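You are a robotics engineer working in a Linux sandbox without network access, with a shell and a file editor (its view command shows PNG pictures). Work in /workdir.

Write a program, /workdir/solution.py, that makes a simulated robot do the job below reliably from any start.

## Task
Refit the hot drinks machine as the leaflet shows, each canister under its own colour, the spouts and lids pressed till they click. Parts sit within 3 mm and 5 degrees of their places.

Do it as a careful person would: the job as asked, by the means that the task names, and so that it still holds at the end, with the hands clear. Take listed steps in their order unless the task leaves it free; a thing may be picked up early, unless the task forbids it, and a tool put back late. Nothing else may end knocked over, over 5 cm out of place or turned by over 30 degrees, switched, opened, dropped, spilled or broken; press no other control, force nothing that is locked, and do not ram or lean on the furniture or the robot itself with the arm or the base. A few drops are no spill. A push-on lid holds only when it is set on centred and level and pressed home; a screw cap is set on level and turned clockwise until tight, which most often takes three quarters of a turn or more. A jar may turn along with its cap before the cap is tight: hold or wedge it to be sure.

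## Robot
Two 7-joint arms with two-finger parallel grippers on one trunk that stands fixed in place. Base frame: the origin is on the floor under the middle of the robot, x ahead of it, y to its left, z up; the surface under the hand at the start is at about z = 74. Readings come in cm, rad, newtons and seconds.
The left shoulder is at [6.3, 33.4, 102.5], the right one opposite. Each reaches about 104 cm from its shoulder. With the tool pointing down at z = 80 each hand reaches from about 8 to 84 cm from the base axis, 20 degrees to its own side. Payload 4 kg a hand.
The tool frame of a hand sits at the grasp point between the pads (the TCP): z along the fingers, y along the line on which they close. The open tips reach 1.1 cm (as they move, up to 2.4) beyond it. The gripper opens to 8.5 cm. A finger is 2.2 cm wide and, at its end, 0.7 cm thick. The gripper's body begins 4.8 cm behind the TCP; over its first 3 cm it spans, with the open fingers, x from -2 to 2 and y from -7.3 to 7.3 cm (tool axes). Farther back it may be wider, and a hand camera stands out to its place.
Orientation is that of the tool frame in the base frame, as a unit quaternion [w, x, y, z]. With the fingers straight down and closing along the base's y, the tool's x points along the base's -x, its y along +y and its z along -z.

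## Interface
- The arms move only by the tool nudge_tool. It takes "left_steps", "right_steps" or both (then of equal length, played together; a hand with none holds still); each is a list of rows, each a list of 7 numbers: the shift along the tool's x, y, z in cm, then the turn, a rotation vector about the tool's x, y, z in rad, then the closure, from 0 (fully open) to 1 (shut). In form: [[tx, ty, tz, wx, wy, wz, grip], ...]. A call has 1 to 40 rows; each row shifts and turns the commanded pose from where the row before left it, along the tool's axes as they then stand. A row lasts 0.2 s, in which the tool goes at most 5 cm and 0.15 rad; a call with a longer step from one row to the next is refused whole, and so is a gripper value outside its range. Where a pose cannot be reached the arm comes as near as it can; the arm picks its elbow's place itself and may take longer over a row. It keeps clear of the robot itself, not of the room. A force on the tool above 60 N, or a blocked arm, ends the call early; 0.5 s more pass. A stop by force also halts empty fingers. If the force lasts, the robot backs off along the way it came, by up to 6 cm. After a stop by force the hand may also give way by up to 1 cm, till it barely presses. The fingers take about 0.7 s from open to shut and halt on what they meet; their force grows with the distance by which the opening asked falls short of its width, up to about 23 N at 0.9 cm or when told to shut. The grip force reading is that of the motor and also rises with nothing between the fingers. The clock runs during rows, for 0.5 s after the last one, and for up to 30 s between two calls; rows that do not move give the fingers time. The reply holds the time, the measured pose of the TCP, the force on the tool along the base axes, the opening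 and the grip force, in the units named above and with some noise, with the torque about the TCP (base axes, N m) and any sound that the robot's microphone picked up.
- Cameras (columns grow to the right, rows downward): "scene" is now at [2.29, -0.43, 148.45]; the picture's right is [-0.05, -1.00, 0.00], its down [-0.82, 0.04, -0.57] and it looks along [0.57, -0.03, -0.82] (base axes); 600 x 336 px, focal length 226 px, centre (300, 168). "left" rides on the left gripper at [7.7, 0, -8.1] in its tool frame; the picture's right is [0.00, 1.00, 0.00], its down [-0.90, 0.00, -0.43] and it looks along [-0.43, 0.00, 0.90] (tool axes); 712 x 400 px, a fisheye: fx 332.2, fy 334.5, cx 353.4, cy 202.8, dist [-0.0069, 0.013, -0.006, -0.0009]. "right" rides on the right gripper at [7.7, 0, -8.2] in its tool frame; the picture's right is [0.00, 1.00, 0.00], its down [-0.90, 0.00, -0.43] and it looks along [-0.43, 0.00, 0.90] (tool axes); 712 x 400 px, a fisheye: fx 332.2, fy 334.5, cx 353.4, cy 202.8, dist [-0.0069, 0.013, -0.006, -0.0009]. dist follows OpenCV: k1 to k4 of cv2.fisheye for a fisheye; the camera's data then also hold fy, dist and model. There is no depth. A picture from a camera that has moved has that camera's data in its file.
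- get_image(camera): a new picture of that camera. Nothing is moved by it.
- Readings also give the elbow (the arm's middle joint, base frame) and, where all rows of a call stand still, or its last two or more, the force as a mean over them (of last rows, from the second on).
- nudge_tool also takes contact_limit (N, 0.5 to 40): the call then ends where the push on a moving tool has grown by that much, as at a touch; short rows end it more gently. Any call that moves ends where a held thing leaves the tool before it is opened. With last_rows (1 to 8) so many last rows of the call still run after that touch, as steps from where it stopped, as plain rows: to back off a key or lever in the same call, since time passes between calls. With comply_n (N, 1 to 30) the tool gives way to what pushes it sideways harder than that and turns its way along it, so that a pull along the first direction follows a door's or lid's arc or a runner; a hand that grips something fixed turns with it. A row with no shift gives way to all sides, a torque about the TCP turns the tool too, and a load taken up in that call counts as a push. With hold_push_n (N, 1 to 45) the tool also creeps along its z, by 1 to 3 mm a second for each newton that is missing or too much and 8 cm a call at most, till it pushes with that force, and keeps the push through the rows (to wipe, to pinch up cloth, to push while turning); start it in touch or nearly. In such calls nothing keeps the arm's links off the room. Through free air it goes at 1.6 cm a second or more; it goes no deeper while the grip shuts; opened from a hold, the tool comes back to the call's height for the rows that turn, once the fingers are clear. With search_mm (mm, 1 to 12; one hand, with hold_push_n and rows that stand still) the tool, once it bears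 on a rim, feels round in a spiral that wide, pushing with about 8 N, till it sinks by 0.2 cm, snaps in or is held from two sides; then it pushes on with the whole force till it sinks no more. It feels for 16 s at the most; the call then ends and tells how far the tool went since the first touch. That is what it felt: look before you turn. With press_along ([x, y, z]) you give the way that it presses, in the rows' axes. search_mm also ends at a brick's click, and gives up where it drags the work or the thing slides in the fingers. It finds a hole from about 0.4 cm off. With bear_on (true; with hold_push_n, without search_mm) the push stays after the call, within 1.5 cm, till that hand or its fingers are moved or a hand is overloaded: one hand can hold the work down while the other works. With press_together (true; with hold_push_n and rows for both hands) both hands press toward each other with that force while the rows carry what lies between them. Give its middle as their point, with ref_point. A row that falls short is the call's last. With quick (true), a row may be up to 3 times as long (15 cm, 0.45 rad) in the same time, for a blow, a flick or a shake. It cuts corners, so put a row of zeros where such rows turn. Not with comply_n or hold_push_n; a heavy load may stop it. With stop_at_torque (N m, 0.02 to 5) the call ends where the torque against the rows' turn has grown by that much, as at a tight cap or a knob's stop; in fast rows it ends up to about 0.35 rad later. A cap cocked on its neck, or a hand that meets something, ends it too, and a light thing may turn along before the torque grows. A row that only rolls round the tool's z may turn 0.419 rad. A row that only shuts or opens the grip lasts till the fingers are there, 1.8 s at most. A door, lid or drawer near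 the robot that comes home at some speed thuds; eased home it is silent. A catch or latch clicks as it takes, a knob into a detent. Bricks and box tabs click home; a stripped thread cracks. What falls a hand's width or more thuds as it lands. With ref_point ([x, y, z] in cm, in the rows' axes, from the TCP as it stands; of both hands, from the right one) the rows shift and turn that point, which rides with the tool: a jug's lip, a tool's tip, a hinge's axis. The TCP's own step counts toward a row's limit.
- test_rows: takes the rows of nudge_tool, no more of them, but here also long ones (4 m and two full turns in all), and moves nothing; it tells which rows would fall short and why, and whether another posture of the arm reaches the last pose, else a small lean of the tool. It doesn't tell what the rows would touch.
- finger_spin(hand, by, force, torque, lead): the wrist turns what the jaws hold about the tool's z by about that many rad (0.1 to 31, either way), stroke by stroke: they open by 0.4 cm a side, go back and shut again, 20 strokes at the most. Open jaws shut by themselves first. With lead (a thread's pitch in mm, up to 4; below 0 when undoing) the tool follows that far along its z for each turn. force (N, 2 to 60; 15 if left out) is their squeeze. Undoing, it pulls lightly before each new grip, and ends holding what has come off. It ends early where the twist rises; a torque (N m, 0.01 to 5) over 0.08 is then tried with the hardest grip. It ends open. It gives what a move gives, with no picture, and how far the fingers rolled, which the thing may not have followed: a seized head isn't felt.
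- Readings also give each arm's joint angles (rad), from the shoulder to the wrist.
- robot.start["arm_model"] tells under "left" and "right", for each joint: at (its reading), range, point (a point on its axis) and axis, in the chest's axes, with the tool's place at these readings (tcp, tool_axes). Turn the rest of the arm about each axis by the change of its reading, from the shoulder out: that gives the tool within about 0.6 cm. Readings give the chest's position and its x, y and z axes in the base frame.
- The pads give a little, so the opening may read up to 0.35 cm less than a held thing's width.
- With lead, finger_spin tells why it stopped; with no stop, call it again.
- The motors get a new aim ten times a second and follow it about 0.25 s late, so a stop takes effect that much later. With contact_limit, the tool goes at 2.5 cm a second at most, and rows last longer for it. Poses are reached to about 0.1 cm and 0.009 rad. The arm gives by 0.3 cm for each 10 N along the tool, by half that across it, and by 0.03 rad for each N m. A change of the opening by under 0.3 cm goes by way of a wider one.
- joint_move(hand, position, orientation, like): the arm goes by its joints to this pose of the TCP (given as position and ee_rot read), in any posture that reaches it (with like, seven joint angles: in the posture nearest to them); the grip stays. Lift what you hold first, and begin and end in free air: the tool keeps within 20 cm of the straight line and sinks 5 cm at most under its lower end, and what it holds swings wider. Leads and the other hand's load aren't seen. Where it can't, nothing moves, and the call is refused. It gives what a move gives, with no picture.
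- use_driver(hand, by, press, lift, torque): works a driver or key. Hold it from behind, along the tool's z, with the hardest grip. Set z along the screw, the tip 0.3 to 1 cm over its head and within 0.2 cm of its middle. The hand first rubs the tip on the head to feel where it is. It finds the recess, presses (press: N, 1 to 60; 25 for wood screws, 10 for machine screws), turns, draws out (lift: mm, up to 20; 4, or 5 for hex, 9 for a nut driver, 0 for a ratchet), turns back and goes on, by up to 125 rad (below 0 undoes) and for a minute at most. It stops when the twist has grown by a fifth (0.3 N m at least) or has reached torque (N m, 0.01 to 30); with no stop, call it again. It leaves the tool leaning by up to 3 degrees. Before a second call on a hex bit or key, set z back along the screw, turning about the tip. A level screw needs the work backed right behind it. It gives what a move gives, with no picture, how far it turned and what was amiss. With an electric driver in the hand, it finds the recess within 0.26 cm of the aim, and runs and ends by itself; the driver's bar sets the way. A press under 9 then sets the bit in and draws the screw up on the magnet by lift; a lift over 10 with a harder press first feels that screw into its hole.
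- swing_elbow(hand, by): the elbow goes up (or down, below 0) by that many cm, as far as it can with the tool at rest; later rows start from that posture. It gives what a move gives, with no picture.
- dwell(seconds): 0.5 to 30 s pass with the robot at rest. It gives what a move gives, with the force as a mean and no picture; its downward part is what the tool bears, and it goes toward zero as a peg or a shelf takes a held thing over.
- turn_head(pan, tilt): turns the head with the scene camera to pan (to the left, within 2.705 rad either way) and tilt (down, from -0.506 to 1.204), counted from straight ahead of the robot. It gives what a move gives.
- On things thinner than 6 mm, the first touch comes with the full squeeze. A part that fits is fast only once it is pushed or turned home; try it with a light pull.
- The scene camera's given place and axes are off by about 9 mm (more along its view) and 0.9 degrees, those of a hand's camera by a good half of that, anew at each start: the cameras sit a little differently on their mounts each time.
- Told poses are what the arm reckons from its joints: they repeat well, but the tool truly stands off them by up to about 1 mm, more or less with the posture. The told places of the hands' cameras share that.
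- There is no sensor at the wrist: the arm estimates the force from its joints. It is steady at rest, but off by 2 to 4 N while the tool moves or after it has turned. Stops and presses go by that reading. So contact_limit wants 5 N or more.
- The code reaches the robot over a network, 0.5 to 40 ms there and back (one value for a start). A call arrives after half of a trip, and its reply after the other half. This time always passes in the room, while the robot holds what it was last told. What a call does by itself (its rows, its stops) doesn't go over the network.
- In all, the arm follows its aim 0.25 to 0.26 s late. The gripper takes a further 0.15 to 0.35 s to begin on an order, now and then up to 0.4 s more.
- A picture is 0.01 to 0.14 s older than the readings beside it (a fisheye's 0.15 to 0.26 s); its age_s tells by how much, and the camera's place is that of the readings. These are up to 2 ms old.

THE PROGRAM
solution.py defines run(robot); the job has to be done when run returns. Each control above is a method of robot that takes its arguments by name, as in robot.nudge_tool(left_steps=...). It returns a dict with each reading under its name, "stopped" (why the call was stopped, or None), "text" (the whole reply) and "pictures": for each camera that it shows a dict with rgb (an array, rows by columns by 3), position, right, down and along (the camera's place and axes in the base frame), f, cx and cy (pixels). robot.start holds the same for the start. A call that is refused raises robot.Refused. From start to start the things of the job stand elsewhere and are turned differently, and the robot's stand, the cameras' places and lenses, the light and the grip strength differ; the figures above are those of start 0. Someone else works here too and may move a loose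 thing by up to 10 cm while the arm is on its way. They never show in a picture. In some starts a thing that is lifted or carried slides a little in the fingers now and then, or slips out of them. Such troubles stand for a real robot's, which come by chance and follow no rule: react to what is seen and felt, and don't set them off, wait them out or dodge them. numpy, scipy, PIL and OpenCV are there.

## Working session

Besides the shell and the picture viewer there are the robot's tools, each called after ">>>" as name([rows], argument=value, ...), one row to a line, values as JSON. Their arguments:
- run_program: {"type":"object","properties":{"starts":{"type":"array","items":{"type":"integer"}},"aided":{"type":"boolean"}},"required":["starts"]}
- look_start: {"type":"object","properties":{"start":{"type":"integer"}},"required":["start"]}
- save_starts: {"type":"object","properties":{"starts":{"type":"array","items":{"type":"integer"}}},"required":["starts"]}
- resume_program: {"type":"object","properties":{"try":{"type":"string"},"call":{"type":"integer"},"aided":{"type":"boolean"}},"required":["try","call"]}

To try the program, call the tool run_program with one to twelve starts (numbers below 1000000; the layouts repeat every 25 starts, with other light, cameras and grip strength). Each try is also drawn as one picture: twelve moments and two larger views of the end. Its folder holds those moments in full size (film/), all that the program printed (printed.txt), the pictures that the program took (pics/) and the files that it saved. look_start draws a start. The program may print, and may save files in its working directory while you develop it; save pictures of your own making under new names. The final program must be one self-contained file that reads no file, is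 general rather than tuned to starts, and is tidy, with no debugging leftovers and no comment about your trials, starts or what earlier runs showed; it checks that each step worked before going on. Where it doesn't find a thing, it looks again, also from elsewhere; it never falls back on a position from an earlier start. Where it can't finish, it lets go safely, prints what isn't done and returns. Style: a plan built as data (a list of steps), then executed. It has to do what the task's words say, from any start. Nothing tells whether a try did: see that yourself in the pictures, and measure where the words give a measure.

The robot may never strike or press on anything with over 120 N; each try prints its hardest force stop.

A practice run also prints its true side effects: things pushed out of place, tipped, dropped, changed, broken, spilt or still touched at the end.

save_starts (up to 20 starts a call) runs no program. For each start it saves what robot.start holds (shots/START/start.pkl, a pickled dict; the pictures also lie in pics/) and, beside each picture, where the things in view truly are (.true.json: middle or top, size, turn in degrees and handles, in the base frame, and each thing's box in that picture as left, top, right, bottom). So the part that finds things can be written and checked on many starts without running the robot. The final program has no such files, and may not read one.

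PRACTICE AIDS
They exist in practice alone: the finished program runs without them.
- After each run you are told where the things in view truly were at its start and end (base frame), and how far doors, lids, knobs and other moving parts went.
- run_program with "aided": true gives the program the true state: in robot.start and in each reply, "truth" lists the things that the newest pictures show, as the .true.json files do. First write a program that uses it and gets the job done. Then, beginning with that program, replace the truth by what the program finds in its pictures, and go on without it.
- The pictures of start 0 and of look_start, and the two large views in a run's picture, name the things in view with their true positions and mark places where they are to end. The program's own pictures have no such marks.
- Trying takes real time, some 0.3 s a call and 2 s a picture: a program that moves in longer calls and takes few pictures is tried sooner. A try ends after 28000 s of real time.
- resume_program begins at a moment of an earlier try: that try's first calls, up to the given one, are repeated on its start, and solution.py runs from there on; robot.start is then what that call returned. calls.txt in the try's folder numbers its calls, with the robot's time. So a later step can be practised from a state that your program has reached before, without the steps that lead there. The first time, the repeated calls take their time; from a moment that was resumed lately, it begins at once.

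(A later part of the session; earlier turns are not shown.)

```bash
cd /workdir; cat src/g_grasps.py src/i_plan.py
```

```text
# ---------------------------------------------------------------- grasps and moves

LEANS = (0, 8, 16, 24, 32, 38, 44, 50, 58, 70, 90, 110, 122, 135, 148, 164, 180)
BITES = (2.0, 1.4, 1.05, 0.75, 0.5, 0.25, 0.0)  # how far the fingertips reach past the point between the pads
LIFT = ((0, 0, 6), (0, 0, 1.5))
HOVER = 7.0


@dataclass(eq=False)
class Grasp:
    tool: np.ndarray  # the TCP in the part's frame
    point: tuple  # the point between the pads
    width: float
    cost: float = 0.0


@dataclass(eq=False)
class Stance:
    """A hand at a part that stands somewhere."""

    hand: Hand
    grasp: Grasp
    tool: np.ndarray
    way: np.ndarray  # poses of the tool by which the part comes in, the outermost first
    opening: float  # of the jaws when they come or go
    joints: np.ndarray  # at the outermost pose
    cost: float

    @property
    def part(self):
        return self.tool @ inverse(self.grasp.tool)


@dataclass(eq=False)
class Move:
    part: Part
    pick: Stance
    place: Stance
    final: bool = True

    @property
    def cost(self):
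        return self.pick.cost + self.place.cost + self.pick.grasp.cost


@functools.lru_cache(maxsize=None)
def grasps(kind):
    """All the ways to hold a part of that kind."""
    found = []
    for grip in kind.grips:
        (low, high), frame, options = grip.heights, UPRIGHT if grip.frame is None else grip.frame, []
        face = np.array([(x, 0, z) for x in np.linspace(-1, 1, 21) * grip.half_length for z in np.arange(low, high, 0.05)])
        for lean, bite in itertools.product(sorted({wrap(way * lean) for lean in LEANS for way in (1, -1)}), BITES):
            level = high - 0.5 if abs(lean) <= 90 else low + 0.3
            tips = shift(0, 0, level) @ pointing(0, lean) @ shift(0, 0, bite)
            across, _, along = apply(inverse(tips), face).T
            covered = face[(abs(across) < 1.1) & (along < 0), 2]
            cover = np.ptp(covered) if len(covered) else 0
            cost = grip.dislike + 2 * max(0, 1.5 - cover) ** 2 + 0.2 * (BITES[0] - bite)
            for flip in ((0, 180) if kind.folds == 1 or frame[0, 3] else (0,)) if cover > 0.5 else ():
                tool = frame @ turn("z", flip) @ tips @ shift(0, 0, -fingertip(grip.width))
                options.append(Grasp(tool, apply(frame, (0, 0, level)), grip.width, cost))
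        gaps = clearance(carried(hand_balls(round(grip.width + 0.7, 1)), [grasp.tool for grasp in options]),
                         [(kind.solids, np.eye(4))])
        found += [grasp for grasp, gap in zip(options, gaps) if gap > 0.16]
    return found


def lean_cost(pose, grasp):
    lean = np.degrees(np.arccos(np.clip(-(pose @ grasp.tool)[2, 2], -1, 1)))
    return lean / 60 + (lean / 50) ** 4 if lean < 72 else np.inf


def posture_cost(arm, joints):
    """Dislike of joints near their ends, a stretched elbow and a straight wrist."""
    slack = np.minimum(joints - arm.low, arm.high - joints).min(-1)
    return (4 * np.maximum(0, 0.3 - slack) + 3 * np.maximum(0, 0.7 - joints[..., 3])
            + 3 * np.maximum(0, 0.35 - abs(joints[..., 5])) + 0.3 * abs(joints[..., 2]))


class Planner(Pilot):
    """Chooses which hand takes which part how, and where to."""

    def __init__(self, world):
        super().__init__(world)
        self.failures, self.known = [], {}

    def ease(self, kind, grasp, tools, way, obstacles, margin):
        """For each pose of the hand at a part: the dislike of how tight it is there, and how wide to open."""
        width, offsets = round(grasp.width, 1), np.array([shift(*offset) for offset in way])
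        costs, openings = np.full(len(tools), np.inf), np.zeros(len(tools))
        shut = hand_balls(width)
        for k in np.flatnonzero(clearance(carried(shut[::6], tools), obstacles, 0.2) > margin - 0.05):
            path = np.concatenate([offsets, (offsets[:-1] + offsets[1:]) / 2, [np.eye(4)]]) @ tools[k]
            if clearance(carried(shut, path), obstacles, 0.2).min() < margin - 0.05:
                continue
            back = tools[k] @ np.array([shift(0, 0, -depth) for depth in (0, 1.5, 3.5, HOVER)])
            for play, dislike in ((2.0, 0), (1.1, 0.4), (0.7, 1.2)) if width else ((0, 0),):
                balls = hand_balls(round(min(width + play, WIDEST), 1))
                bulk = clearance(carried(balls[balls[:, 3] > 0], back), obstacles, 1.2).min()
                pads = clearance(carried(balls[balls[:, 3] == 0], back), obstacles, 0.5).min()
                own = clearance(carried(balls, grasp.tool), [(kind.solids, np.eye(4))], 0.3)[0] if play > 1.5 else 1
                cost = dislike + 1.2 * (1.2 - bulk) + 1.5 * (0.5 - pads)
                if min(bulk, pads, own) > margin and cost < costs[k]:
                    costs[k], openings[k] = cost, width + play
                    if cost < 0.4:
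                        break
        return costs, openings

    def stances(self, kind, pose, grasp, way, obstacles, hands, margin=0.15):
        """For each of the hands that can hold the part so at that pose, its best stance."""
        way = np.array(way, float) @ self.world.machine[:3, :3].T
        tools = pose @ kind.symmetries @ grasp.tool
        tools = tools[(tools[:, 2, 2] < -0.3) & np.any([hand.arm.within_reach(tools) for hand in hands], 0)]
        costs, openings = self.ease(kind, grasp, tools, way, obstacles, margin)
        tools, openings, costs = (values[np.isfinite(costs)] for values in (tools, openings, costs))
        costs = costs + [lean_cost(tool @ inverse(grasp.tool), grasp) + abs(heading_of(tool)) / 400 for tool in tools]
        best = {}
        for hand in hands if len(tools) else ():
            poses = np.stack([shift(*way[0]) @ tools, tools, tools @ shift(0, 0, -HOVER)], 1)
            joints, reached = hand.arm.guess(poses)
            joints, reached = joints.reshape(-1, 3, 7), reached.reshape(-1, 3)
            total = costs + posture_cost(hand.arm, joints).max(1) + np.maximum(0, -hand.arm.side * tools[:, 1, 3]) / 60
            total += [sum(1.5 for name, tool in self.failures if name == hand.name
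                          and np.all(np.array(apart(tool, each)) < (1.5, 12))) for each in tools]
            good = reached.all(1) & (np.ptp(joints, axis=1).max(1) < 1.2)
            for k in sorted(np.flatnonzero(good), key=total.__getitem__):
                if self.arm_is_clear(hand, joints[k], poses[k], obstacles):
                    best[hand] = Stance(hand, grasp, tools[k], np.array([shift(*offset) for offset in way]) @ tools[k],
                                        openings[k], joints[k, 0], total[k])
                    break
        return best

    def stances_of(self, part, pose, way, grasp):
        """The stances at a part as if it stood at the pose, remembered while one plan is made."""
        key = part, pose.tobytes(), grasp, way
            self.known[key] = self.stances(part.kind, pose, grasp, way, self.obstacles(part), self.world.hands)

    def transfer(self, part, start, way_out, goal, way_in, limit):
        """The best move of a part from the start to the goal in one grasp, if one costs less than the limit."""
        kind, best, blocked = part.kind, None, 0
        floors = {grasp: grasp.cost + sum(min(lean_cost(pose @ symmetry, grasp) for symmetry in kind.symmetries[::3])
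                                          for pose in (start, goal)) for grasp in grasps(kind)}
        ends = [(start, way_out), (goal, way_in)]
        known, new = ends if start is part.pose else ends[::-1]
        for grasp in sorted(floors, key=floors.get):
            if floors[grasp] + 0.9 > limit or blocked > 3:
                break
            for hand, first in self.stances_of(part, *known, grasp).items():
                second = first.cost + grasp.cost < limit and self.stances_of(part, *new, grasp).get(hand)
                move = second and (Move(part, first, second) if start is part.pose else Move(part, second, first))
                if move and move.cost < limit:
                    balls = np.r_[hand_balls(round(grasp.width, 1)), carried(kind.balls, inverse(grasp.tool))[0]]
                    if next(self.routes(hand, move.pick.way[0], move.pick.joints, move.place.way[0], balls,
                                        self.obstacles(part)), None):
                        best, limit = move, move.cost - 0.15
                    else:
                        blocked += 1
        return best

    def spots(self, part, near, shunned=()):
        """Poses at which the part could be put down with room around it, the handiest first."""
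        world, kind = self.world, part.kind
        others = world.bodies(part) + [(world.room[1:], world.machine)]
        grid = apply(world.machine, np.mgrid[EDGE + 9:24:2, -50:50:2, :1].reshape(3, -1).T)
        grid = grid[(grid[:, :2] @ world.worktop[:, :2].T + world.worktop[:, 2]).max(1) < 0]
        for point in shunned:
            grid = grid[np.linalg.norm(grid[:, :2] - point[:2], axis=1) > 17]
        columns = np.dstack([grid[:, None] + [(0, 0, 0.2), (0, 0, 1.5), (0, 0, 11.5)], np.zeros((len(grid), 3))])
        room = clearance(columns, others, 20) - np.hypot(*kind.balls[:, :2].T).max()
        costs = (np.linalg.norm(grid[:, :2] - near[:2], axis=1) / 20 + np.maximum(0, 7 - room) / 1.5
                 + np.maximum(0, EDGE + 18 - apply(inverse(world.machine), grid)[:, 0]) / 8)
        up = UPRIGHT[2] if part.pose is None else part.pose[2]
        rests = list(kind.rests[:2 if kind is SPOUT or up[2] < -0.5 else 1])
        rests += [rest for rest in kind.rests[1:] if kind.folds and rest[2, :3] @ up[:3] > 0.95]
        turns = np.array([turn("z", yaw + yaw_of(world.machine)) @ rest for rest in rests for yaw in kind.yaws(rest)[::6]])
        chosen = []
        for k in np.argsort(costs):
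            if room[k] > -4 and len(chosen) < 6 and all(np.linalg.norm(grid[k] - spot) > 9 for spot in chosen):
                poses = shift(*grid[k]) @ turns
                poses = poses[clearance(carried(kind.balls, poses), others) > 1]
                chosen += [grid[k]] * bool(len(poses))
                yield from poses

    def onward(self, part, spot, step, limit):
        """The cost of fitting a part from the spot, or else of standing it up there first."""
        goals = [(step.goal(self.world), step.way, 0)]
        if part.kind.folds and spot[2, 2] < 0.9:
            goals += [(shift(*spot[:2, 3], self.world.table) @ turn("z", yaw), LIFT, 4) for yaw in range(0, 360, 90)]
        moves = ((self.transfer(part, spot, LIFT, goal, way, limit), extra) for goal, way, extra in goals)
        return next((move.cost + extra for move, extra in moves if move), np.inf)

    def put_aside(self, part, way_out, limit, step=None, shunned=()):
        """The best move of a part to a free spot, with its cost; given a step, to a spot from which it can be fitted."""
        world, options = self.world, []
        near = (part.pose[:3, 3] + world.machine[:3, 3]) / 2 - (10, 0, 0) if step else part.pose[:3, 3]
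        for spot in self.spots(part, near, shunned):
            move = self.transfer(part, part.pose, way_out, spot, LIFT, limit)
            cost = move.cost + (self.onward(part, spot, step, limit) if step else 0) if move else np.inf
            if cost < np.inf:
                move.final = False
                options.append((cost, move))
                if len(options) == 4:
                    break
        return min(options, key=lambda option: option[0], default=(np.inf, None))

    def can_hold(self, part, pose, way, without=()):
        """Whether the part has room at the pose, and some hand can hold it there."""
        others = [(other.kind.solids, other.pose) for other in self.world.loose if other not in (part, *without)]
        if pose is not part.pose:
            path = [pose @ shift(*offset) for offset in (*way, (0, 0, 0))]
            if clearance(carried(part.kind.balls, path), others).min() < 0.2:
                return False
        return any(self.stances(part.kind, pose, grasp, way, self.obstacles(part, *without), self.world.hands)
                   for grasp in sorted(grasps(part.kind), key=lambda grasp: lean_cost(pose, grasp) + grasp.cost))

    def is_free(self, part, tool, opening):
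        """Whether the open hand can go to that pose at a part without meeting anything else."""
        path = tool @ np.array([shift(0, 0, -depth) for depth in (0, 1.5, 3.5)])
        return clearance(carried(hand_balls(round(min(opening, WIDEST), 1)), path), self.obstacles(part)).min() > -0.05

    def is_hemmed_in(self, hand):
        return clearance(carried(hand.balls(), hand.pose), self.obstacles())[0] < 1

    def restance(self, hand, pose, way):
        """The stance at which the hand sets down its load as it holds it now."""
        return self.stances(hand.load.kind, pose, hand.grasp, way, self.obstacles(), [hand], -0.05).get(hand)

    def pusher(self, part, step, without=()):
        """The best stance at which shut fingers have pushed a part home, if there is one."""
        (x, z), options = step.push, []
        way = ((-step.slides - 1.6, 0, 4), (-step.slides - 1.3, 0, step.tip[0]))
        for roll, lean in itertools.product((0, -16, 16, -28, 28), (14, 20, 26, 32, 38)):
            tool = shift(x, 0, z) @ turn("x", roll) @ pointing(0, lean) @ shift(0, 0, -fingertip(0))
            push = Grasp(tool, (x, 0, z), 0, abs(roll) / 10 + abs(lean - 32) / 12)
            options += self.stances(part.kind, step.home(self.world), push, way, self.obstacles(part, *without),
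                                    self.world.hands).values()
        return min(options, key=lambda stance: stance.cost + stance.grasp.cost, default=None)

    def can_seat(self, part, step, without=()):
        return (self.can_hold(part, step.goal(self.world), step.way, without)
                and (not step.push or self.pusher(part, step, without) is not None))

    def plan(self, parts, step):
        """The next move, if there is one: a part to its seat, to a better place first, or a neighbour out of the way."""
        world, goal, self.known = self.world, step.goal(self.world), {}
        ways = {part: step.way if apart(part.pose, goal)[0] < 4 else LIFT for part in parts}
        free = [part for part in parts if self.can_seat(part, step) and self.can_hold(part, part.pose, ways[part])]
        for limit in (9, 20):
            direct = [self.transfer(part, part.pose, ways[part], goal, step.way, limit) for part in free]
            options = [(move.cost, move) for move in direct if move]
            if all(cost > 5.5 for cost, _ in options):
                options += [self.put_aside(part, ways[part], limit, step) for part in free]
            _, move = min(options, key=lambda option: option[0], default=(np.inf, None))
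            if move:
                return move
        for part, at_seat in itertools.product(parts, (True, False)):
            balls = carried(part.kind.balls, goal if at_seat else part.pose)
            others = sorted((other for other in world.loose if other is not part and other.kind.grips),
                            key=lambda other: clearance(balls, [(other.kind.solids, other.pose)], 30))
            count = next((count for count in range(4) if (self.can_seat(part, step, others[:count]) if at_seat else
                                                          self.can_hold(part, part.pose, ways[part], others[:count]))), 0)
            if count:
                _, move = self.put_aside(others[count - 1], LIFT, 12, shunned=(goal[:3, 3], part.pose[:3, 3]))
                if move:
                    return move
        return None
# ---------------------------------------------------------------- the plan

@dataclass(frozen=True)
class Step:
    """One part to its seat, as the leaflet shows. Places are in the machine's frame."""

    kind: Kind
    seat: tuple
    way: tuple  # the offsets by which it comes in; the last is just over the seat
    onto: Kind = None  # the part that takes it
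    clicks: bool = False
    slides: float = 0.0  # how far in front of its seat it is set down, to be pushed home
    tip: tuple = (0, 0)  # how much it is raised and tipped forward there
    push: tuple = None  # where on it (x, z) the fingertips push
    corner: tuple = None  # the corner (x, y to either side) with which it goes in first

    def home(self, world):
        return world.machine @ shift(*self.seat)

    def goal(self, world):
        """Where the hand brings it."""
        return self.home(world) @ shift(-self.slides, 0, self.tip[0]) @ turn("y", self.tip[1])

    def is_under_way(self, world, pose):
        """Whether a part at that pose stands in line with the seat, so that a push takes it home."""
        x = apply(inverse(self.home(world)), pose[:3, 3])[0]
        distance, angle = self.kind.misfit(pose, self.home(world) @ shift(x))
        return -self.slides - 1.5 < x < -0.25 and distance < 0.9 and angle < 12


def from_above(height):
    return (0, 0, height + 4), (0, 0, height)


LANES = (LANE, -LANE)
PLAN = [Step(TRAY, (-2.1, 0, 1.2), ((-1.5, 0, 6), (-0.3, 0, 1.7)), slides=3.5, tip=(0.17, -8), push=(-4.95, 1.5)),
        Step(GRILLE, (-2.1, 0, 3.1), ((-4, 0, 4), (-1.5, 0, 1.5), (-0.3, 0, 1.1)), slides=2.9, tip=(0.57, 9),
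             push=(-1.4, 1.95), corner=(3.6, 7.6)),
        *(Step(SPOUT, (0, y, 9.6), from_above(3.8), clicks=True) for y in LANES),
        *(Step(FUNNEL, (0, y, 13.4), from_above(2.0), onto=SPOUT) for y in LANES),
        *(Step(TRAP, (0, y, 17.2), from_above(1.8), onto=FUNNEL) for y in LANES),
        Step(TEA, (10.15, LANE, 19.6), from_above(2.0)),
        Step(COFFEE, (10.15, -LANE, 19.6), from_above(2.0)),
        *(Step(CHUTE, (0, y, 18.3), from_above(2.8), onto=TRAP) for y in LANES),
        Step(LID, (10.15, LANE, 29.5), from_above(1.8), onto=TEA, clicks=True),
        Step(LID, (10.15, -LANE, 29.5), from_above(1.8), onto=COFFEE, clicks=True)]


def run(robot):
    job = Job(robot, PLAN)
    with job.reporting("giving up"):
        job.survey()
        for step in PLAN:
            job.fit(step)
    job.withdraw()
    for step in PLAN:
        if not job.is_done(step):
            print(f"not done: the {step.kind.name} at {step.seat} in the machine's frame")
```

```bash
cd /workdir; cat src/h_job.py
```

```text
# ---------------------------------------------------------------- doing the job

# Where each hand looks first: eye and target in the machine's frame, and heading; mirrored for the right hand.
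SURVEY = [((-16, 24, 40), (-2, 22, 0), 0), ((-19, 3, 29), (0, 0, 11), 0), ((-14, -15, 24), (0, 0, 14), 55),
          ((2, 5, 48), (5, 17, 0), 90), ((22, 25, 44), (10, 22, 0), 180)]
# Where they look for what is still missing.
SECOND_LOOK = [((28, 27, 36), (31, 12, 0), -90), ((8, 22, 30), (12, 16, 0), -90), ((-20, 0, 26), (-8, 0, 0), 0),
               ((-8, 34, 34), (-2, 36, 0), 0), ((12, 34, 34), (22, 34, 0), 0)]
DOWN = np.array([0, 0, -1.0])
PERCHES = (1.2, 3.4)  # heights at which a fallen part may lie on other things
MOVES = 12  # the most that one step may take


class Job:
    """Carries out the plan's steps, checking each."""

    def __init__(self, robot, plan):
        self.robot = robot
        self.hands = [Hand(robot, name) for name in HANDS]
        self.world = World(self.hands, [HOLDER] + [step.kind for step in plan])
        self.planner = Planner(self.world)

    @contextlib.contextmanager
    def reporting(self, doing):
        """Tells of a trouble instead of ending on it."""
        try:
            yield
        except (Trouble, self.robot.Refused) as trouble:
            print(f"{doing}: {trouble}")
            note("TROUBLE", trouble)  # dev
            self.world.machine is not None and snapshot(self)  # dev

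    # ------------------------------------------------------------ getting about

    def travel(self, hand, goal):
        """Takes the hand to the goal along a free way; False if there is none."""
        planner, balls = self.planner, hand.balls()
        posture = planner.better_posture(hand, balls, planner.obstacles())
        if posture is not None:
            note("posture", hand.joints, posture)  # dev
            hand.take_posture(posture)
        routes = planner.routes(hand, hand.pose, hand.joints, goal, balls, planner.obstacles(), now=True)
        for poses, _ in itertools.islice(routes, 4):
            if hand.can_follow(poses):
                stopped = hand.follow(poses, 3)
                note("travel", hand.name, len(poses), np.round(apart(hand.pose, goal), 2), stopped)  # dev
                if stopped:
                    raise Trouble(stopped)
                return True
            note("cannot follow")  # dev
        return False

    def reach(self, stance, goal):
        if not self.travel(stance.hand, goal) or apart(stance.hand.pose, goal)[0] > 1.5:
            self.planner.failures.append((stance.hand.name, stance.tool))
            raise Trouble(f"no free way for the {stance.hand.name} hand")

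    def park(self, hand):
        spot = hand.parking
        if np.linalg.norm(hand.pose[:3, 3] - spot[:3, 3]) > 5:
            roll = np.clip(hand.arm.roll(hand.pose, hand.joints), -150, 150)
            for share in (1, 0.6, 0):
                if self.travel(hand, spot @ pointing(hand.arm.bearing(spot) + share * roll - 180)):
                    return
            raise Trouble(f"no free way for the {hand.name} hand")

    def back_off(self, hand):
        hand.follow([hand.pose @ shift(0, 0, -depth) for depth in (0.5, 1.1, 2, 3.5, 5.3, HOVER)])

    # ------------------------------------------------------------ looking

    def look(self, hand, eye, target, heading):
        """The view from the eye or a place near it; None if the hand can't get there."""
        with self.reporting("looking round"):
            self.park(self.world.other(hand))
            for pose in itertools.islice(self.planner.viewpoints(hand, eye, target, heading), 3):
                if self.travel(hand, pose):
                    return hand.view()
        return None

    def tour(self, stations):
        """The views from the stations, first with one hand and then, mirrored, with the other."""
        for hand in self.hands:
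            mirror, machine = np.array([1, hand.arm.side, 1]), self.world.machine
            for eye, target, heading in stations:
                view = self.look(hand, *apply(machine, mirror * [eye, target]), yaw_of(machine) + heading * hand.arm.side)
                if view:
                    yield view

    def find_machine(self):
        views = [hand.view(self.robot.start) for hand in self.hands]
        for hand, (heading, lean) in itertools.product(self.hands, ((0, 20), (-30, 10), (30, 10), (0, 35))):
            if any(self.world.find_machine(view) for view in views):
                return views
            hand.follow(sweep(hand.pose, shift(*hand.pose[:3, 3]) @ pointing(heading, lean)))
            views = [hand.view()]
        raise Trouble("the machine is nowhere to be seen")

    def survey(self):
        world, views = self.world, []
        for view in itertools.chain(self.find_machine(), self.tour(SURVEY)):
            views.append(view)
            world.calibrate(view)
        for view in views:
            view.pose = view.tool @ view.hand.camera
        note("machine", world.machine[:3, 3], yaw_of(world.machine), [hand.mount for hand in self.hands])  # dev
        self.search(world.parts, views)
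        world.mark_out()

    def search(self, parts, views=()):
        """Finds the parts that are missing anywhere on the table, looking from more places if need be."""
        more = self.tour(SECOND_LOOK if views else [SURVEY[0], SURVEY[3], SURVEY[4], *SECOND_LOOK])
        views, area = list(views) or list(itertools.islice(more, 3)), (apply(self.world.machine, (8, -3, 0)), (36, 52))
        self.world.find_parts(parts, views, *area)
        while any(part.pose is None and part.kind.grips for part in parts):
            new = list(itertools.islice(more, 3))
            views += new
            self.world.find_parts(parts, views, *area, () if new else PERCHES)
            if not new:
                return

    def track_down(self, part):
        """Looks from several sides for a part that lies near its trace, whichever way up."""
        spot, part.pose, part.trace = np.r_[part.trace[:2], self.world.table], None, None
        hands = sorted(self.hands, key=lambda hand: -hand.arm.side * spot[1])
        views = (self.look(hand, apply(shift(*spot) @ turn("z", heading), (-9, 0, 29)), spot, heading)
                 for hand in hands for heading in (0, 90 * hand.arm.side, -90 * hand.arm.side, 180))
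        self.world.find_parts([part], list(itertools.islice(filter(None, views), 3)), spot, (22, 22), PERCHES)

    def observe(self, hand, target):
        """Takes a picture, finds the target's exact place in it and follows up parts that have been moved."""
        world, view = self.world, hand.view()
        for part in sorted(world.loose, key=lambda part: part is not target):
            before = part.pose
            pose, share, count = world.settle(part.kind, before, [view], part)
            if part is target:  # dev
                note("observe", part.kind.name, round(share, 2), count, np.round(untwist(inverse(before) @ pose), 2), truth(part.kind, pose))  # dev
            if share > 0.55 and (part is target or apart(before, pose)[0] > 1):
                part.pose = pose
            elif share < 0.4 and count > 40 or part is target:
                part.pose = None
                world.find_parts([part], [view], before[:3, 3], (18, 18))
                note("moved?", part.kind.name, round(share, 2), count, np.round(before[:3, 3], 1), part.pose is not None)  # dev
                if part.pose is None and (part is not target or share > 0.35):
                    part.pose = pose if part is target else before
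                elif part.pose is None or part.pose[2, 2] < before[2, 2] - 0.1:
                    part.trace = before[:3, 3]

    def register(self, hand):
        """A picture whose place is corrected by the machine's edges in it."""
        world, view = self.world, hand.view()
        seen, share, count = refine(MACHINE, world.machine, [view], (0.1, 0.1, 0.1, 0.004, 0.004, 0.004),
                                    ((5, 3, 2, 1.5),), world.bodies()[1:] + hand.carrying(), view.pose)
        fix = world.machine @ inverse(seen) if share > 0.5 and count > 40 else np.eye(4)
        note("register", round(share, 2), count, np.round(untwist(inverse(shift(*hand.pose[:3, 3])) @ fix @ shift(*hand.pose[:3, 3])), 3))  # dev
        view.pose, view.tool = fix @ view.pose, fix @ view.tool
        return view

    def check_load(self, hand, view):
        """Finds how the part sits in the fingers now; True if it has slid."""
        kind, grasp = hand.load.kind, hand.grasp
        expected = view.tool @ inverse(grasp.tool)
        frame = shift(*apply(expected, grasp.point))
        frame[:3, :3] = view.tool[:3, :3]
        bodies = self.world.bodies()
        fits = [refine(kind.solids, shift(0, 0, -sag) @ expected, [view], (0.04, 0.06, 0.04, 0.01, 0.015, 0.015),
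                       ((5, 3, 2, 1.5),), bodies, frame) for sag in (0, 0.3, 0.6)]
        fits.append(refine(kind.solids, expected, [view], (0.5, 0.1, 0.5, 0.04, 0.15, 0.06),
                           ((22, 16, 11), (8, 5, 3), (2, 1.5)), bodies, frame))
        pose, share, count = fits[np.argmax([share for _, share, _ in fits] - np.array([0, 0.08, 0.14, 0.25]))]
        note("load", kind.name, count, "firm %.2f" % fits[0][1], "sag %.2f %.2f" % (fits[1][1], fits[2][1]), "loose %.2f" % fits[3][1], np.round(untwist(inverse(frame) @ pose @ inverse(expected) @ frame), 2), truth(kind, pose))  # dev
        if share < 0.4:
            raise Trouble(f"the {kind.name} isn't in the fingers as it should be")
        hand.grasp = Grasp(inverse(pose) @ view.tool, grasp.point, grasp.width)
        return np.any(np.array(apart(expected, pose)) > (0.45, 4))

    # ------------------------------------------------------------ handling

    def pick_up(self, part, stance):
        world, hand, grasp = self.world, stance.hand, stance.grasp
        hold = inverse(part.pose) @ stance.tool
        self.park(world.other(hand))
        hand.set_jaws(stance.opening)
        self.reach(stance, stance.tool @ shift(0, 0, -HOVER))
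        self.observe(hand, part)
        if part.pose is None or np.any(np.array(apart(part.pose @ hold, stance.tool)) > (1.0, 8)):
            self.planner.failures.append((hand.name, stance.tool))
            raise Trouble(f"the {part.kind.name} has been moved")
        tool = part.pose @ hold
        if not self.planner.is_free(part, tool, stance.opening):
            raise Trouble(f"no room for the fingers at the {part.kind.name}")
        if hand.glide(tool, [apply(tool, (0, 0, -3.5))]):
            self.planner.failures.append((hand.name, tool))
            raise Trouble(f"the fingers met something at the {part.kind.name}")
        pose, share, count = world.settle(part.kind, part.pose, [hand.view()], part)
        note("close", round(share, 2), count, np.round(untwist(inverse(part.pose) @ pose), 2), truth(part.kind, pose))  # dev
        if share < 0.35 or apart(pose, part.pose)[0] > 0.6:
            raise Trouble(f"the {part.kind.name} has been moved")
        hand.set_jaws(0)
        note("grip", hand.name, part.kind.name, hand.opening, hand.force)  # dev
        if abs(hand.opening - grasp.width) > 0.45:
            raise Trouble(f"the fingers missed the {part.kind.name}")
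        view, pose = hand.view(), tool @ inverse(grasp.tool)
        frame = shift(*apply(pose, grasp.point)) @ turn("z", heading_of(tool))
        pose, share, count = refine(part.kind.solids, pose, [view], (0.1, 0.2, 0, 0, 0, 0.04 * (len(part.kind.yaws(pose)) > 1)),
                                    ((10, 6), (4, 3, 2, 1.5)), world.bodies(part), frame)
        note("held", round(share, 2), count, np.round(untwist(inverse(frame) @ pose @ grasp.tool @ inverse(tool) @ frame), 2), truth(part.kind, pose))  # dev
        hand.load, hand.grasp, hand.source = part, Grasp(inverse(pose) @ hand.pose, grasp.point, grasp.width), pose
        part.pose = None
        way = stance.way[::-1] @ inverse(stance.tool) @ hand.pose
        stopped = hand.glide(way[-1], way[:-1, :3, 3], limit=12)
        if stopped:
            raise Trouble(stopped)

    def aim(self, hand, step, goal):
        """Looks at the held part and its seat; returns the tool's pose at which it sits there."""
        world, view = self.world, self.register(hand)
        if self.check_load(hand, view):
            raise Slid
        base = next((part for part in world.parts if step and part.step and part.kind is step.onto
                     and abs(part.step.seat[1] - step.seat[1]) < 1), None)
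        if base:
            held = [(hand.load.kind.solids, view.tool @ inverse(hand.grasp.tool))]
            pose, share, count = refine(base.kind.solids, base.pose, [view], (0.05, 0.1, 0, 0, 0, 0.01 * bool(base.kind.folds)),
                                        ((5, 3, 2, 1.5),), world.bodies(base) + held)
            note("base", base.kind.name, round(share, 2), count, np.round(pose[:3, 3] - base.pose[:3, 3], 2), truth(base.kind, pose))  # dev
            base.pose = pose if share > 0.5 else base.pose
            goal = base.pose @ inverse(base.step.home(world)) @ goal
        return hand.pose @ inverse(view.tool) @ goal @ hand.grasp.tool

    def tuck_in(self, hand, tool, step):
        """Dips one corner of a flat part into its frame, feels for the wall beside it and levels the part there.

        Returns the tool's pose at the goal as it was felt."""
        side, (x, y) = hand.arm.side, step.corner
        corner = shift(*apply(step.goal(self.world), (x, side * y, 0))) @ turn("z", yaw_of(self.world.machine))
        outward, hold = side * corner[:3, 1], inverse(corner) @ tool
        hand.glide(corner @ shift(0, -0.35 * side, 0.3) @ turn("x", -3 * side) @ hold, stride=0.3)
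        start = hand.pose
        hand.glide(shift(*outward) @ start, stride=0.1, limit=6)
        wall = side * ((hand.pose[:3, 3] - start[:3, 3]) @ outward - 0.38)
        hand.glide(corner @ shift(0, wall, 0.3) @ hold, stride=0.2)
        note("tuck", round(wall, 2), hand.force)  # dev
        return corner @ shift(0, wall, 0) @ hold

    def set_in(self, hand, stance, step):
        """From just over the seat, lowers the part and presses it home; True if it got there."""
        raised = shift(*stance.way[-1, :3, 3] - stance.tool[:3, 3])
        tool = self.aim(hand, step, stance.part)
        for _ in range(3):
            if hand.glide(raised @ tool):
                return False
            last, tool = tool, self.aim(hand, step, stance.part)
            note("aim", np.round(tool[:3, 3] - stance.tool[:3, 3], 2), np.round(apart(last, tool), 2))  # dev
            if apart(last, tool)[0] < 0.2:
                break
        hand.clicked = False
        if step.corner:
            tool = self.tuck_in(hand, tool, step)
        hand.glide(shift(0, 0, -0.6) @ tool, [(*tool[:2, 3], hand.pose[2, 3] - 0.1)], 0.2, 6)
        note("touch", np.round(hand.pose[:3, 3] - tool[:3, 3], 2), hand.force, hand.clicked)  # dev
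        if (step.clicks or hand.pose[2, 3] - tool[2, 3] > 0.25) and not (hand.clicked or step.corner):
            hand.feel(16 if step.clicks else 10, DOWN, search_mm=3)
            note("felt", np.round(hand.pose[:3, 3] - tool[:3, 3], 2), hand.force, hand.clicked)  # dev
        if step.clicks:
            hand.glide(shift(0, 0, -1.0) @ hand.pose, (), 0.1, 14)
            note("press", np.round(hand.pose[:3, 3] - tool[:3, 3], 2), hand.force, hand.clicked)  # dev
        if hand.clicked if step.clicks else hand.pose[2, 3] - tool[2, 3] < 0.25:
            return True
        hand.glide(raised @ tool, limit=15)
        return False

    def let_go(self, hand, opening, pose):
        """Opens the fingers, leaving the part at about that pose, and draws the hand back."""
        part = hand.load
        hand.set_jaws(opening)
        part.pose, hand.load = pose, None
        self.back_off(hand)

    def deliver(self, move, step):
        """Takes the held part to its place; True if that is the step's seat and it went in."""
        hand, part, stance = move.pick.hand, move.part, move.place
        for _ in range(5):
            try:
                self.reach(stance, stance.way[0] @ inverse(stance.grasp.tool) @ hand.grasp.tool)
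                if not move.final:
                    if self.check_load(hand, hand.view()):
                        raise Slid
                    break
                for pose in stance.way[1:-1]:
                    hand.glide(pose @ inverse(stance.grasp.tool) @ hand.grasp.tool)
                if self.set_in(hand, stance, step):
                    self.let_go(hand, stance.opening, step.goal(self.world))
                    return True
            except Slid:
                note("slid")  # dev
            hand.glide(stance.way[0] @ inverse(stance.grasp.tool) @ hand.grasp.tool, stance.way[:0:-1, :3, 3], limit=12)
            self.planner.failures.append((hand.name, stance.tool))
            stance = self.planner.restance(hand, stance.part, step.way if move.final else LIFT)
            if stance is None:
                raise Trouble(f"the {part.kind.name} can't be set down as it is held")
        else:
            raise Trouble(f"the {part.kind.name} doesn't go in")
        self.put_down(hand, stance)
        return False

    def put_down(self, hand, stance):
        tool = stance.part @ hand.grasp.tool
        hand.glide(shift(0, 0, 1) @ tool)
        hand.glide(shift(0, 0, -0.7) @ tool, (), 0.2, 5)
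        part = hand.load
        self.let_go(hand, stance.opening, part.kind.rested(stance.part, self.world.table))
        self.observe(hand, part)

    def push_home(self, part, step):
        world = self.world
        stance = self.planner.pusher(part, step)
        if stance is None:
            raise Trouble(f"no way to push the {part.kind.name} home")
        hand = stance.hand
        self.park(world.other(hand))
        hand.set_jaws(0)
        self.reach(stance, stance.way[0])
        hand.glide(stance.way[-1], stance.way[1:-1, :3, 3])
        forward = world.machine[:3, 0]
        hand.glide(shift(*0.8 * forward) @ stance.tool, (), 0.3, 8)
        note("pushed", np.round(hand.pose[:3, 3] - stance.tool[:3, 3], 2), hand.force)  # dev
        part.pose, part.pushes = step.home(world), part.pushes + 1
        hand.glide(shift(*-1.5 * forward) @ hand.pose)
        hand.set_jaws(WIDEST)
        self.back_off(hand)
        return hand

    def inspect(self, hand, part, step):
        """Finds a part that should be in its seat, from a second place if need be, and notes whether it is."""
        kind, home, others = part.kind, step.home(self.world), self.world.bodies(part)
        widths, spin = ((12, 8, 5), (3, 2, 1.5)), 0.04 * bool(kind.folds)
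        part.pose = home
        for again in (True, False):
            view = self.register(hand)
            level = refine(kind.solids, home, [view], (0.3, 0.3, 0.03, 0, 0, spin), widths, others)
            free = refine(kind.solids, level[0], [view], (0.4, 0.4, 0.4, 0.1, 0.1, spin), widths, others)
            pose, share, count = free if free[1] > level[1] + 0.2 else level
            note("inspect", kind.name, count, "level %.2f" % level[1], np.round(untwist(inverse(home) @ level[0]), 2), "free %.2f" % free[1], np.round(untwist(inverse(home) @ free[0]), 2), truth(kind, pose))  # dev
            if share > 0.4 and np.all(np.array(kind.misfit(pose, home)) < (0.4, 4.5)):
                part.pose, part.step = pose, step
                return
            if not (again and self.look(hand, apply(home, (-15, 0, 17)), home[:3, 3], yaw_of(home))):
                break
        part.pose, part.trace = (pose, None) if share > 0.4 else (None, home[:3, 3])

    def still_holds(self, hand):
        hand.follow([], 2)
        try:
            return hand.opening > hand.grasp.width - 0.6 and self.check_load(hand, hand.view()) is not None
        except Trouble:
            return hand.opening > 0.6

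    def unload(self, hand):
        """Puts what the hand holds back, or on another free spot of the table; leaves a trace if it has fallen."""
        world, part = self.world, hand.load
        spots = [hand.source] * bool(hand.source[2, 3] < world.table + 5)
        for spot in itertools.chain(spots, itertools.islice(self.planner.spots(part, hand.pose[:3, 3]), 40)):
            stance = self.planner.restance(hand, spot, LIFT)
            if stance:
                if not self.still_holds(hand):
                    break
                with self.reporting(part.kind.name):
                    if self.travel(hand, stance.way[0]):
                        self.put_down(hand, stance)
                if hand.load is None:
                    return
        if self.still_holds(hand):
            hand.glide(shift(0, 0, world.table - hand.pose[2, 3]) @ hand.pose, limit=6)
        self.let_go(hand, hand.opening + 1.5 + hand.grasp.width * (hand.opening < 0.1), None)
        part.trace = (hand.source[:3, 3] + hand.pose[:3, 3]) / 2

    def recover(self):
        """After a trouble: sets down what a hand still holds, and draws the fingers back."""
        for hand in self.hands:
            with self.reporting("letting go"):
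                if hand.load:
                    self.unload(hand)
                if self.planner.is_hemmed_in(hand):
                    hand.set_jaws(min(WIDEST, hand.opening + 1.2))
                    self.back_off(hand)

    # ------------------------------------------------------------ the steps

    def is_done(self, step):
        return any(part.step is step for part in self.world.parts)

    def spares(self, kind):
        """The loose parts of that kind. What has been lost is looked for first."""
        for part in self.world.parts:
            if part.trace is not None:
                self.track_down(part)
        parts = [part for part in self.world.parts if part.kind is kind and part.step is None]
        if all(part.pose is None for part in parts):
            self.search(parts)
        if all(part.pose is None for part in parts):
            raise Trouble(f"the {kind.name} is nowhere to be seen")
        return [part for part in parts if part.pose is not None]

    def advance(self, step, parts):
        """Makes one move toward the step with one of the parts."""
        world, part = self.world, parts[0]
        if part.pushes > 1 or not (step.slides and step.is_under_way(world, part.pose)):
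            snapshot(self)  # dev
            move = self.planner.plan(parts, step)
            if move is None:
                for part in parts:
                    part.trace = part.pose[:3, 3]
                raise Trouble("no way to take it to its place")
            part, hand = move.part, move.pick.hand
            note("move", part.kind.name, move.pick.hand.name, move.final, "%.1f" % move.cost, *["%d/%d" % (heading_of(s.tool), np.degrees(np.arctan2(-s.tool[2, 0], -s.tool[2, 2]))) for s in (move.pick, move.place)], move.pick.grasp.width, move.pick.opening, move.place.opening)  # dev
            self.pick_up(part, move.pick)
            part.pushes = 0
            if not self.deliver(move, step):
                return
        if step.slides:
            hand = self.push_home(part, step)
        self.inspect(hand, part, step)

    def fit(self, step):
        for _ in range(MOVES):
            parts = self.spares(step.kind)
            with self.reporting(step.kind.name):
                self.advance(step, parts)
                if self.is_done(step):
                    return
                continue
            self.recover()
        raise Trouble(f"the {step.kind.name} can't be fitted")

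    def withdraw(self):
        """Leaves both hands empty and clear of everything."""
        if self.world.machine is not None:
            if any(hand.load for hand in self.hands):
                self.recover()
            for hand in self.hands:
                with self.reporting("withdrawing"):
                    self.park(hand)
```

```bash
cd /workdir; pkill -f plantest.py; cat dev/sub.py 2>/dev/null | head -30; cat dev/falltest.py; cat dev/drop.py; cat dev/rec.py; cat build.py
```

```text
def sub(p,a,b):
    p=p if p.startswith('/') else __import__('glob').glob(f'/workdir/src/{p}_*.py')[0]
    s=open(p).read(); assert a in s,(p,a); open(p,'w').write(s.replace(a,b))
def between(p,a,b,new):
    p=p if p.startswith('/') else __import__('glob').glob(f'/workdir/src/{p}_*.py')[0]
    s=open(p).read(); i=s.index(a); j=s.index(b,i+1) if b else len(s); open(p,'w').write(s[:i]+new+s[j:])
from plantest import *
def fall(a):
    seed,name,k=a; rng=np.random.default_rng(seed); s=int(rng.integers(25)); W=trueworld(s); P=Planner(W); t0=time.time()
    i=next(i for i,st in enumerate(PLAN) if st.kind.name==name)+(name not in('tea canister','coffee canister'))*int(rng.integers(2)); step=PLAN[i]
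    for st in PLAN[:i]:
        p=next(p for p in W.loose if p.kind is st.kind); p.pose,p.step=st.home(W),st
    part=next(p for p in W.loose if p.kind is step.kind); src=part.pose[:3,3]; part.pose=None
    while True:
        c=src+(W.machine[:3,3]-src)*rng.uniform(0,.4)+np.r_[rng.normal(0,4,2),0]; pose=shift(*c[:2],W.table)@turn('z',rng.uniform(0,360))@step.kind.rests[k]
        if W.has_room(step.kind,pose) and clearance(carried(step.kind.balls,pose),W.bodies()+[(W.room[1:],W.machine)])[0]>0: break
    part.pose=pose; out=[f'{name[:6]}{k} L{s} {np.round(apply(inverse(W.machine),c)[:2])} y{yaw_of(pose@inverse(step.kind.rests[k])):.0f}:']
    for n in range(4):
        m=P.plan([part],step)
        if m is None: out.append('FAIL'); break
        out.append(f"{'' if m.part is part else m.part.kind.name} {desc(m.pick)}>{desc(m.place)} w{m.pick.grasp.width} c{m.cost:.0f};")
        m.part.pose=m.place.part
        if m.part.kind is TRAP and .1<m.part.pose[2,2]<.9: m.part.pose=shift(*m.part.pose[:2,3],W.table)
        if m.final: break
    return ' '.join(out)+f' [{time.time()-t0:.0f}s]'
if __name__=='__main__':
    from multiprocessing import Pool
    n=int(sys.argv[1]); jobs=[(100*j+k+7*len(name),name,k) for a in sys.argv[2:] for name,k in [(a[:-1].replace('_',' '),int(a[-1]))] for j in range(n)]
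    for o in Pool(2).imap(fall,jobs): print(o,flush=True)

# ---- practice harness: drops parts
def _run(robot):
    job = Job(robot, PLAN); job.survey(); world, planner = job.world, job.planner
    rng = np.random.default_rng(int(abs(robot.start['left_position'][0] * 1000 + robot.start['right_position'][1] * 77)))
    for part in sorted([p for p in world.parts if p.kind in (CHUTE, FUNNEL, TRAP, LID, TEA, COFFEE, GRILLE)], key=lambda p: p.kind in (TEA, COFFEE)):
        with job.reporting('drop'):
            if part.pose is None: continue
            planner.known = {}
            G = [g for g in grasps(part.kind) if g.cost < 0.7 and lean_cost(part.pose, g) < 0.7]; rng.shuffle(G)
            st = next((s for g in G[:12] for s in planner.stances_of(part, part.pose, LIFT, g).values()), None)
            if st is None: continue
            hand = st.hand; src = part.pose; job.pick_up(part, st)
            high, tilt = rng.uniform(2, 12), rng.choice([-1, 1]) * rng.uniform(5, 45)
            goal = shift(0, 0, high) @ hand.pose @ turn('y', tilt)
            if not job.travel(hand, goal):
                goal = shift(0, 0, high) @ hand.pose @ turn('y', -tilt)
                if not job.travel(hand, goal): hand.follow(sweep(hand.pose, shift(0, 0, high) @ hand.pose)); tilt = 0
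            held = hand.pose @ inverse(hand.grasp.tool)
            hand.set_jaws(WIDEST); hand.load = None; hand.follow([], 6)
            job.travel(hand, shift(*hand.pose[:2, 3], world.table + 22) @ pointing(heading_of(hand.pose)))
            view = hand.view()
            T = [t for t in RECORDER.truth if _NAMES.get(t['name']) == part.kind.name]
            t = min(T, key=lambda t: np.linalg.norm(t['centre'][:2] - src[:2, 3]), default=None)
            note('DROP', part.kind.name, 'height %.0f tilt %.0f' % (held[2, 3] - world.table, tilt), t and (np.round(t['centre'] - src[:3, 3], 2), t['tilt'], t['yaw']))
            world.find_parts([part], [view], src[:3, 3], (18, 18))
            continue
        job.recover()
    note('TOUR')
    list(job.tour(SURVEY))
    job.withdraw()


# ---- development recorder
import pickle as _pickle, time as _time, traceback as _traceback
_run = run
def note(*a):
    with open('notes.txt', 'a') as f: print('%4.0f #%d' % (RECORDER.now, len(RECORDER.log)), *a, file=f)
_NAMES = {'drip tray':'drip tray','drip grille':'grille','whipper spout':'spout','mixing funnel':'funnel','steam trap':'steam trap','tea canister':'tea canister','coffee canister':'coffee canister','powder chute':'chute','canister lid':'lid','spout holder':'spout holder'}
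def truth(kind, pose):
    best = None
    c = apply(pose, (-1.35 * ('canister' in kind.name) + 1.2 * (kind.name == 'chute'), 0, {'drip tray':1.3,'grille':1,'spout':2.3,'funnel':2.2,'steam trap':.9,'chute':2.2,'lid':1.25}.get(kind.name, 5.25)))
    for t in RECORDER.truth:
        if _NAMES.get(t['name']) == kind.name:
            d = c - t['centre']
            if best is None or np.linalg.norm(d) < np.linalg.norm(best[0]): best = d, t
    if best is None: return ''
    return 'ERR %.2f %.2f %.2f yaw %.0f tilt %d' % (*best[0], wrap((yaw_of(pose) - best[1]['yaw'] - 90) * kind.folds) / max(1, kind.folds), best[1]['tilt'])
def snapshot(job):
    w = job.world
    with open('worlds.pkl', 'ab') as f:
        _pickle.dump(dict(call=len(RECORDER.log), machine=w.machine, worktop=w.worktop, leaflet=w.room[-1].corners[0, 0], parts=[(p.kind.name, p.pose, p.step and PLAN.index(p.step)) for p in w.parts],
            hands=[dict(pose=h.pose, joints=h.joints, mount=h.mount, opening=h.opening, closure=h.closure, load=h.load and w.parts.index(h.load), grasp=h.grasp and (h.grasp.tool, h.grasp.point, h.grasp.width)) for h in w.hands], failures=job.planner.failures), f)
class _Recorder:
    truth = []
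    def __init__(s, robot): s._r = robot; s.start = robot.start; s.Refused = robot.Refused; s.log = []; s.spent = {}
    def __getattr__(s, name):
        def call(**k):
            t = _time.time()
            try: r = getattr(s._r, name)(**k)
            except s._r.Refused as e: s.log.append((name, k, ('refused', str(e)))); raise
            s.spent[name] = s.spent.get(name, 0) + _time.time() - t
            s.log.append((name, k, r))
            if name == 'get_image': s.truth = r.get('truth') or []
            if 'time_s' in r: s.now = r['time_s']
            return r
        return call
def run(robot):
    np.set_printoptions(suppress=True, linewidth=200, precision=3)
    global RECORDER
    rec = RECORDER = _Recorder(robot); t = _time.time(); rec.now = 0
    try: _run(rec)
    except Exception: _traceback.print_exc(); print(_traceback.format_exc())
    print('real %.0f s, sim %.0f s, calls %d' % (_time.time() - t, rec.now, len(rec.log)), {k: round(v) for k, v in rec.spent.items()})
    def pack(r):
        if not isinstance(r, dict) or not r.get('pictures'): return r
        return {**r, 'pictures': {c: {**p, 'rgb': cv2.imencode('.png', np.asarray(p['rgb'], np.uint8))[1]} for c, p in r['pictures'].items()}}
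    _pickle.dump((pack(robot.start), [(n, k, pack(r)) for n, k, r in rec.log]), open('log.pkl', 'wb'))
import glob,sys,re
final=len(sys.argv)>1 and sys.argv[1]=='final'
text='\n\n'.join(open(f).read().rstrip('\n')+'\n' for f in sorted(glob.glob('/workdir/src/[a-z]_*.py')))
if final: text=''.join(l for l in text.splitlines(True) if not l.rstrip().endswith('# dev'))
else: text+=open('/workdir/dev/rec.py').read()
open('/workdir/solution.py','w').write(text); compile(text,'solution.py','exec'); print(len(text.splitlines()),'lines')
```

```bash
cd /workdir; cat dev/plantest.py; cat dev/verdict.py; ls runs | tail -30; ls runs/015_start34; df -h /workdir | tail -1
```

```text
from eng import *
import time
M=pickle.load(open('machines.pkl','rb'))
def trueworld(s):
    start=pickle.load(open(f'/workdir/shots/{s}/start.pkl','rb')); K=Kin(start); hands=[Hand(K,h) for h in HANDS]
    T=[truepose(t) for t in shottruth(s)]; W=World(hands,[k for k,p in T]); W.machine=shift(*M[s])
    for part,(k,p) in zip(W.parts,T): part.pose=p
    W.mark_out()
    return W
def desc(st): return '%d/%d'%(heading_of(st.tool),np.degrees(np.arctan2(-st.tool[2,0],-st.tool[2,2])))
def run1(s):
    W=trueworld(s); P=Planner(W); out=[f'{s}:']; t0=time.time()
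    for step in PLAN:
        for k in range(4):
            parts=[p for p in W.loose if p.kind is step.kind]; t=time.time()
            m=P.plan(parts,step)
            if m is None: out.append(f'FAIL({step.kind.name})'); parts[0].pose=step.goal(W); parts[0].step=step; break
            m.part.pose=m.place.part
            if VERBOSE or m.cost>4.5 or not m.final or time.time()-t>10: out.append(f"{'' if m.final else 'ASIDE '}{m.part.kind.name[:5]} {m.pick.hand.name[0]} {desc(m.pick)}>{desc(m.place)} w{m.pick.grasp.width} g{m.pick.grasp.cost:.1f} c{m.cost:.1f} {time.time()-t:.0f}s;")
            if m.final: m.part.step=step; m.part.pose=m.part.pose if not step.slides else W.machine@shift(*step.seat); break
    return ' '.join(out)+f' [{time.time()-t0:.0f}s]'
VERBOSE='-v' in sys.argv
if __name__=='__main__':
    from multiprocessing import Pool
    for o in Pool(2).imap(run1,[int(a) for a in sys.argv[1:] if a!='-v'] or range(25)): print(o,flush=True)
"""true end state of each run against the seats, troubles, and what the notes measured"""
import sys,glob,re,pickle,numpy as np,os
SEAT={'drip tray':[(-2.1,0,2.5)],'drip grille':[(-2.1,0,4.1)],'whipper spout':[(0,y,11.9) for y in (4.4,-4.4)],'mixing funnel':[(0,y,15.6) for y in (4.4,-4.4)],'steam trap':[(0,y,18.1) for y in (4.4,-4.4)],
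'tea canister':[(8.8,4.4,24.8)],'coffee canister':[(8.8,-4.4,24.8)],'powder chute':[(1.2,y,20.5) for y in (4.4,-4.4)],'canister lid':[(10.15,y,30.8) for y in (4.4,-4.4)]}
for d in sorted({d for a in sys.argv[1:] if a[0]!='-' for d in glob.glob(f'/workdir/runs/{a}*')},key=lambda d:(d.split('_')[0],int(d.split('start')[1].split('_')[0]))):
    N=open(d+'/notes.txt').read().split('\n'); name=os.path.basename(d)
    m=[float(x) for x in re.findall(r'-?\d+\.\d*',next(l for l in N if ' machine [' in l).split('machine')[1])[:2]]; M=np.array([round(m[0]-1.8)+1.8,round(m[1]/5)*5,74])
    log=pickle.load(open(d+'/log.pkl','rb'))[1]; last={}
    for n,k,r in log:
        for t in (r.get('truth') or []) if isinstance(r,dict) else []:
            for j,s in enumerate(SEAT.get(t['name'],[])):
                e=np.array(t['centre'])-M-s
                if np.linalg.norm(e)<1.5: last[t['name'],j]=(e,t['tilt'],(t['yaw']+180)%180-90)
    bad=[f"{k[0]}{k[1]} {np.round(e,1)} tilt{t}" for k,(e,t,y) in last.items() if np.linalg.norm(e)>0.24 or t>1 or (k[0].split()[1] not in('spout','funnel','trap') and abs(y)>3)]
    c=lambda w:sum(w in l for l in N)
    print(name,f'seated {len(last)}',bad,f"moves {c(' move ')} felt {c(' felt ')} slid {c(' slid')}",open(d+'/printed.txt').read().strip().split('\n')[-1].split('{')[0])
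    for l in N:
        if 'TROUBLE' in l or 'moved?' in l: print('     ',l[:130])
012_start0
012_start2
013_start0
013_start16
013_start3
013_start6
014_start25
014_start29
014_start30
014_start31
014_start32
014_start33
014_start43
014_start44
015_start26
015_start27
015_start34
015_start35
015_start36
015_start37
015_start38
015_start39
015_start40
015_start42
015_start46
015_start69
016_start35
016_start37
016_start40
016_start46
calls.txt
film
film.png
log.pkl
notes.txt
pics
printed.txt
solution.py
worlds.pkl
/dev/vda        252G  4.7G   77G   6% /
```

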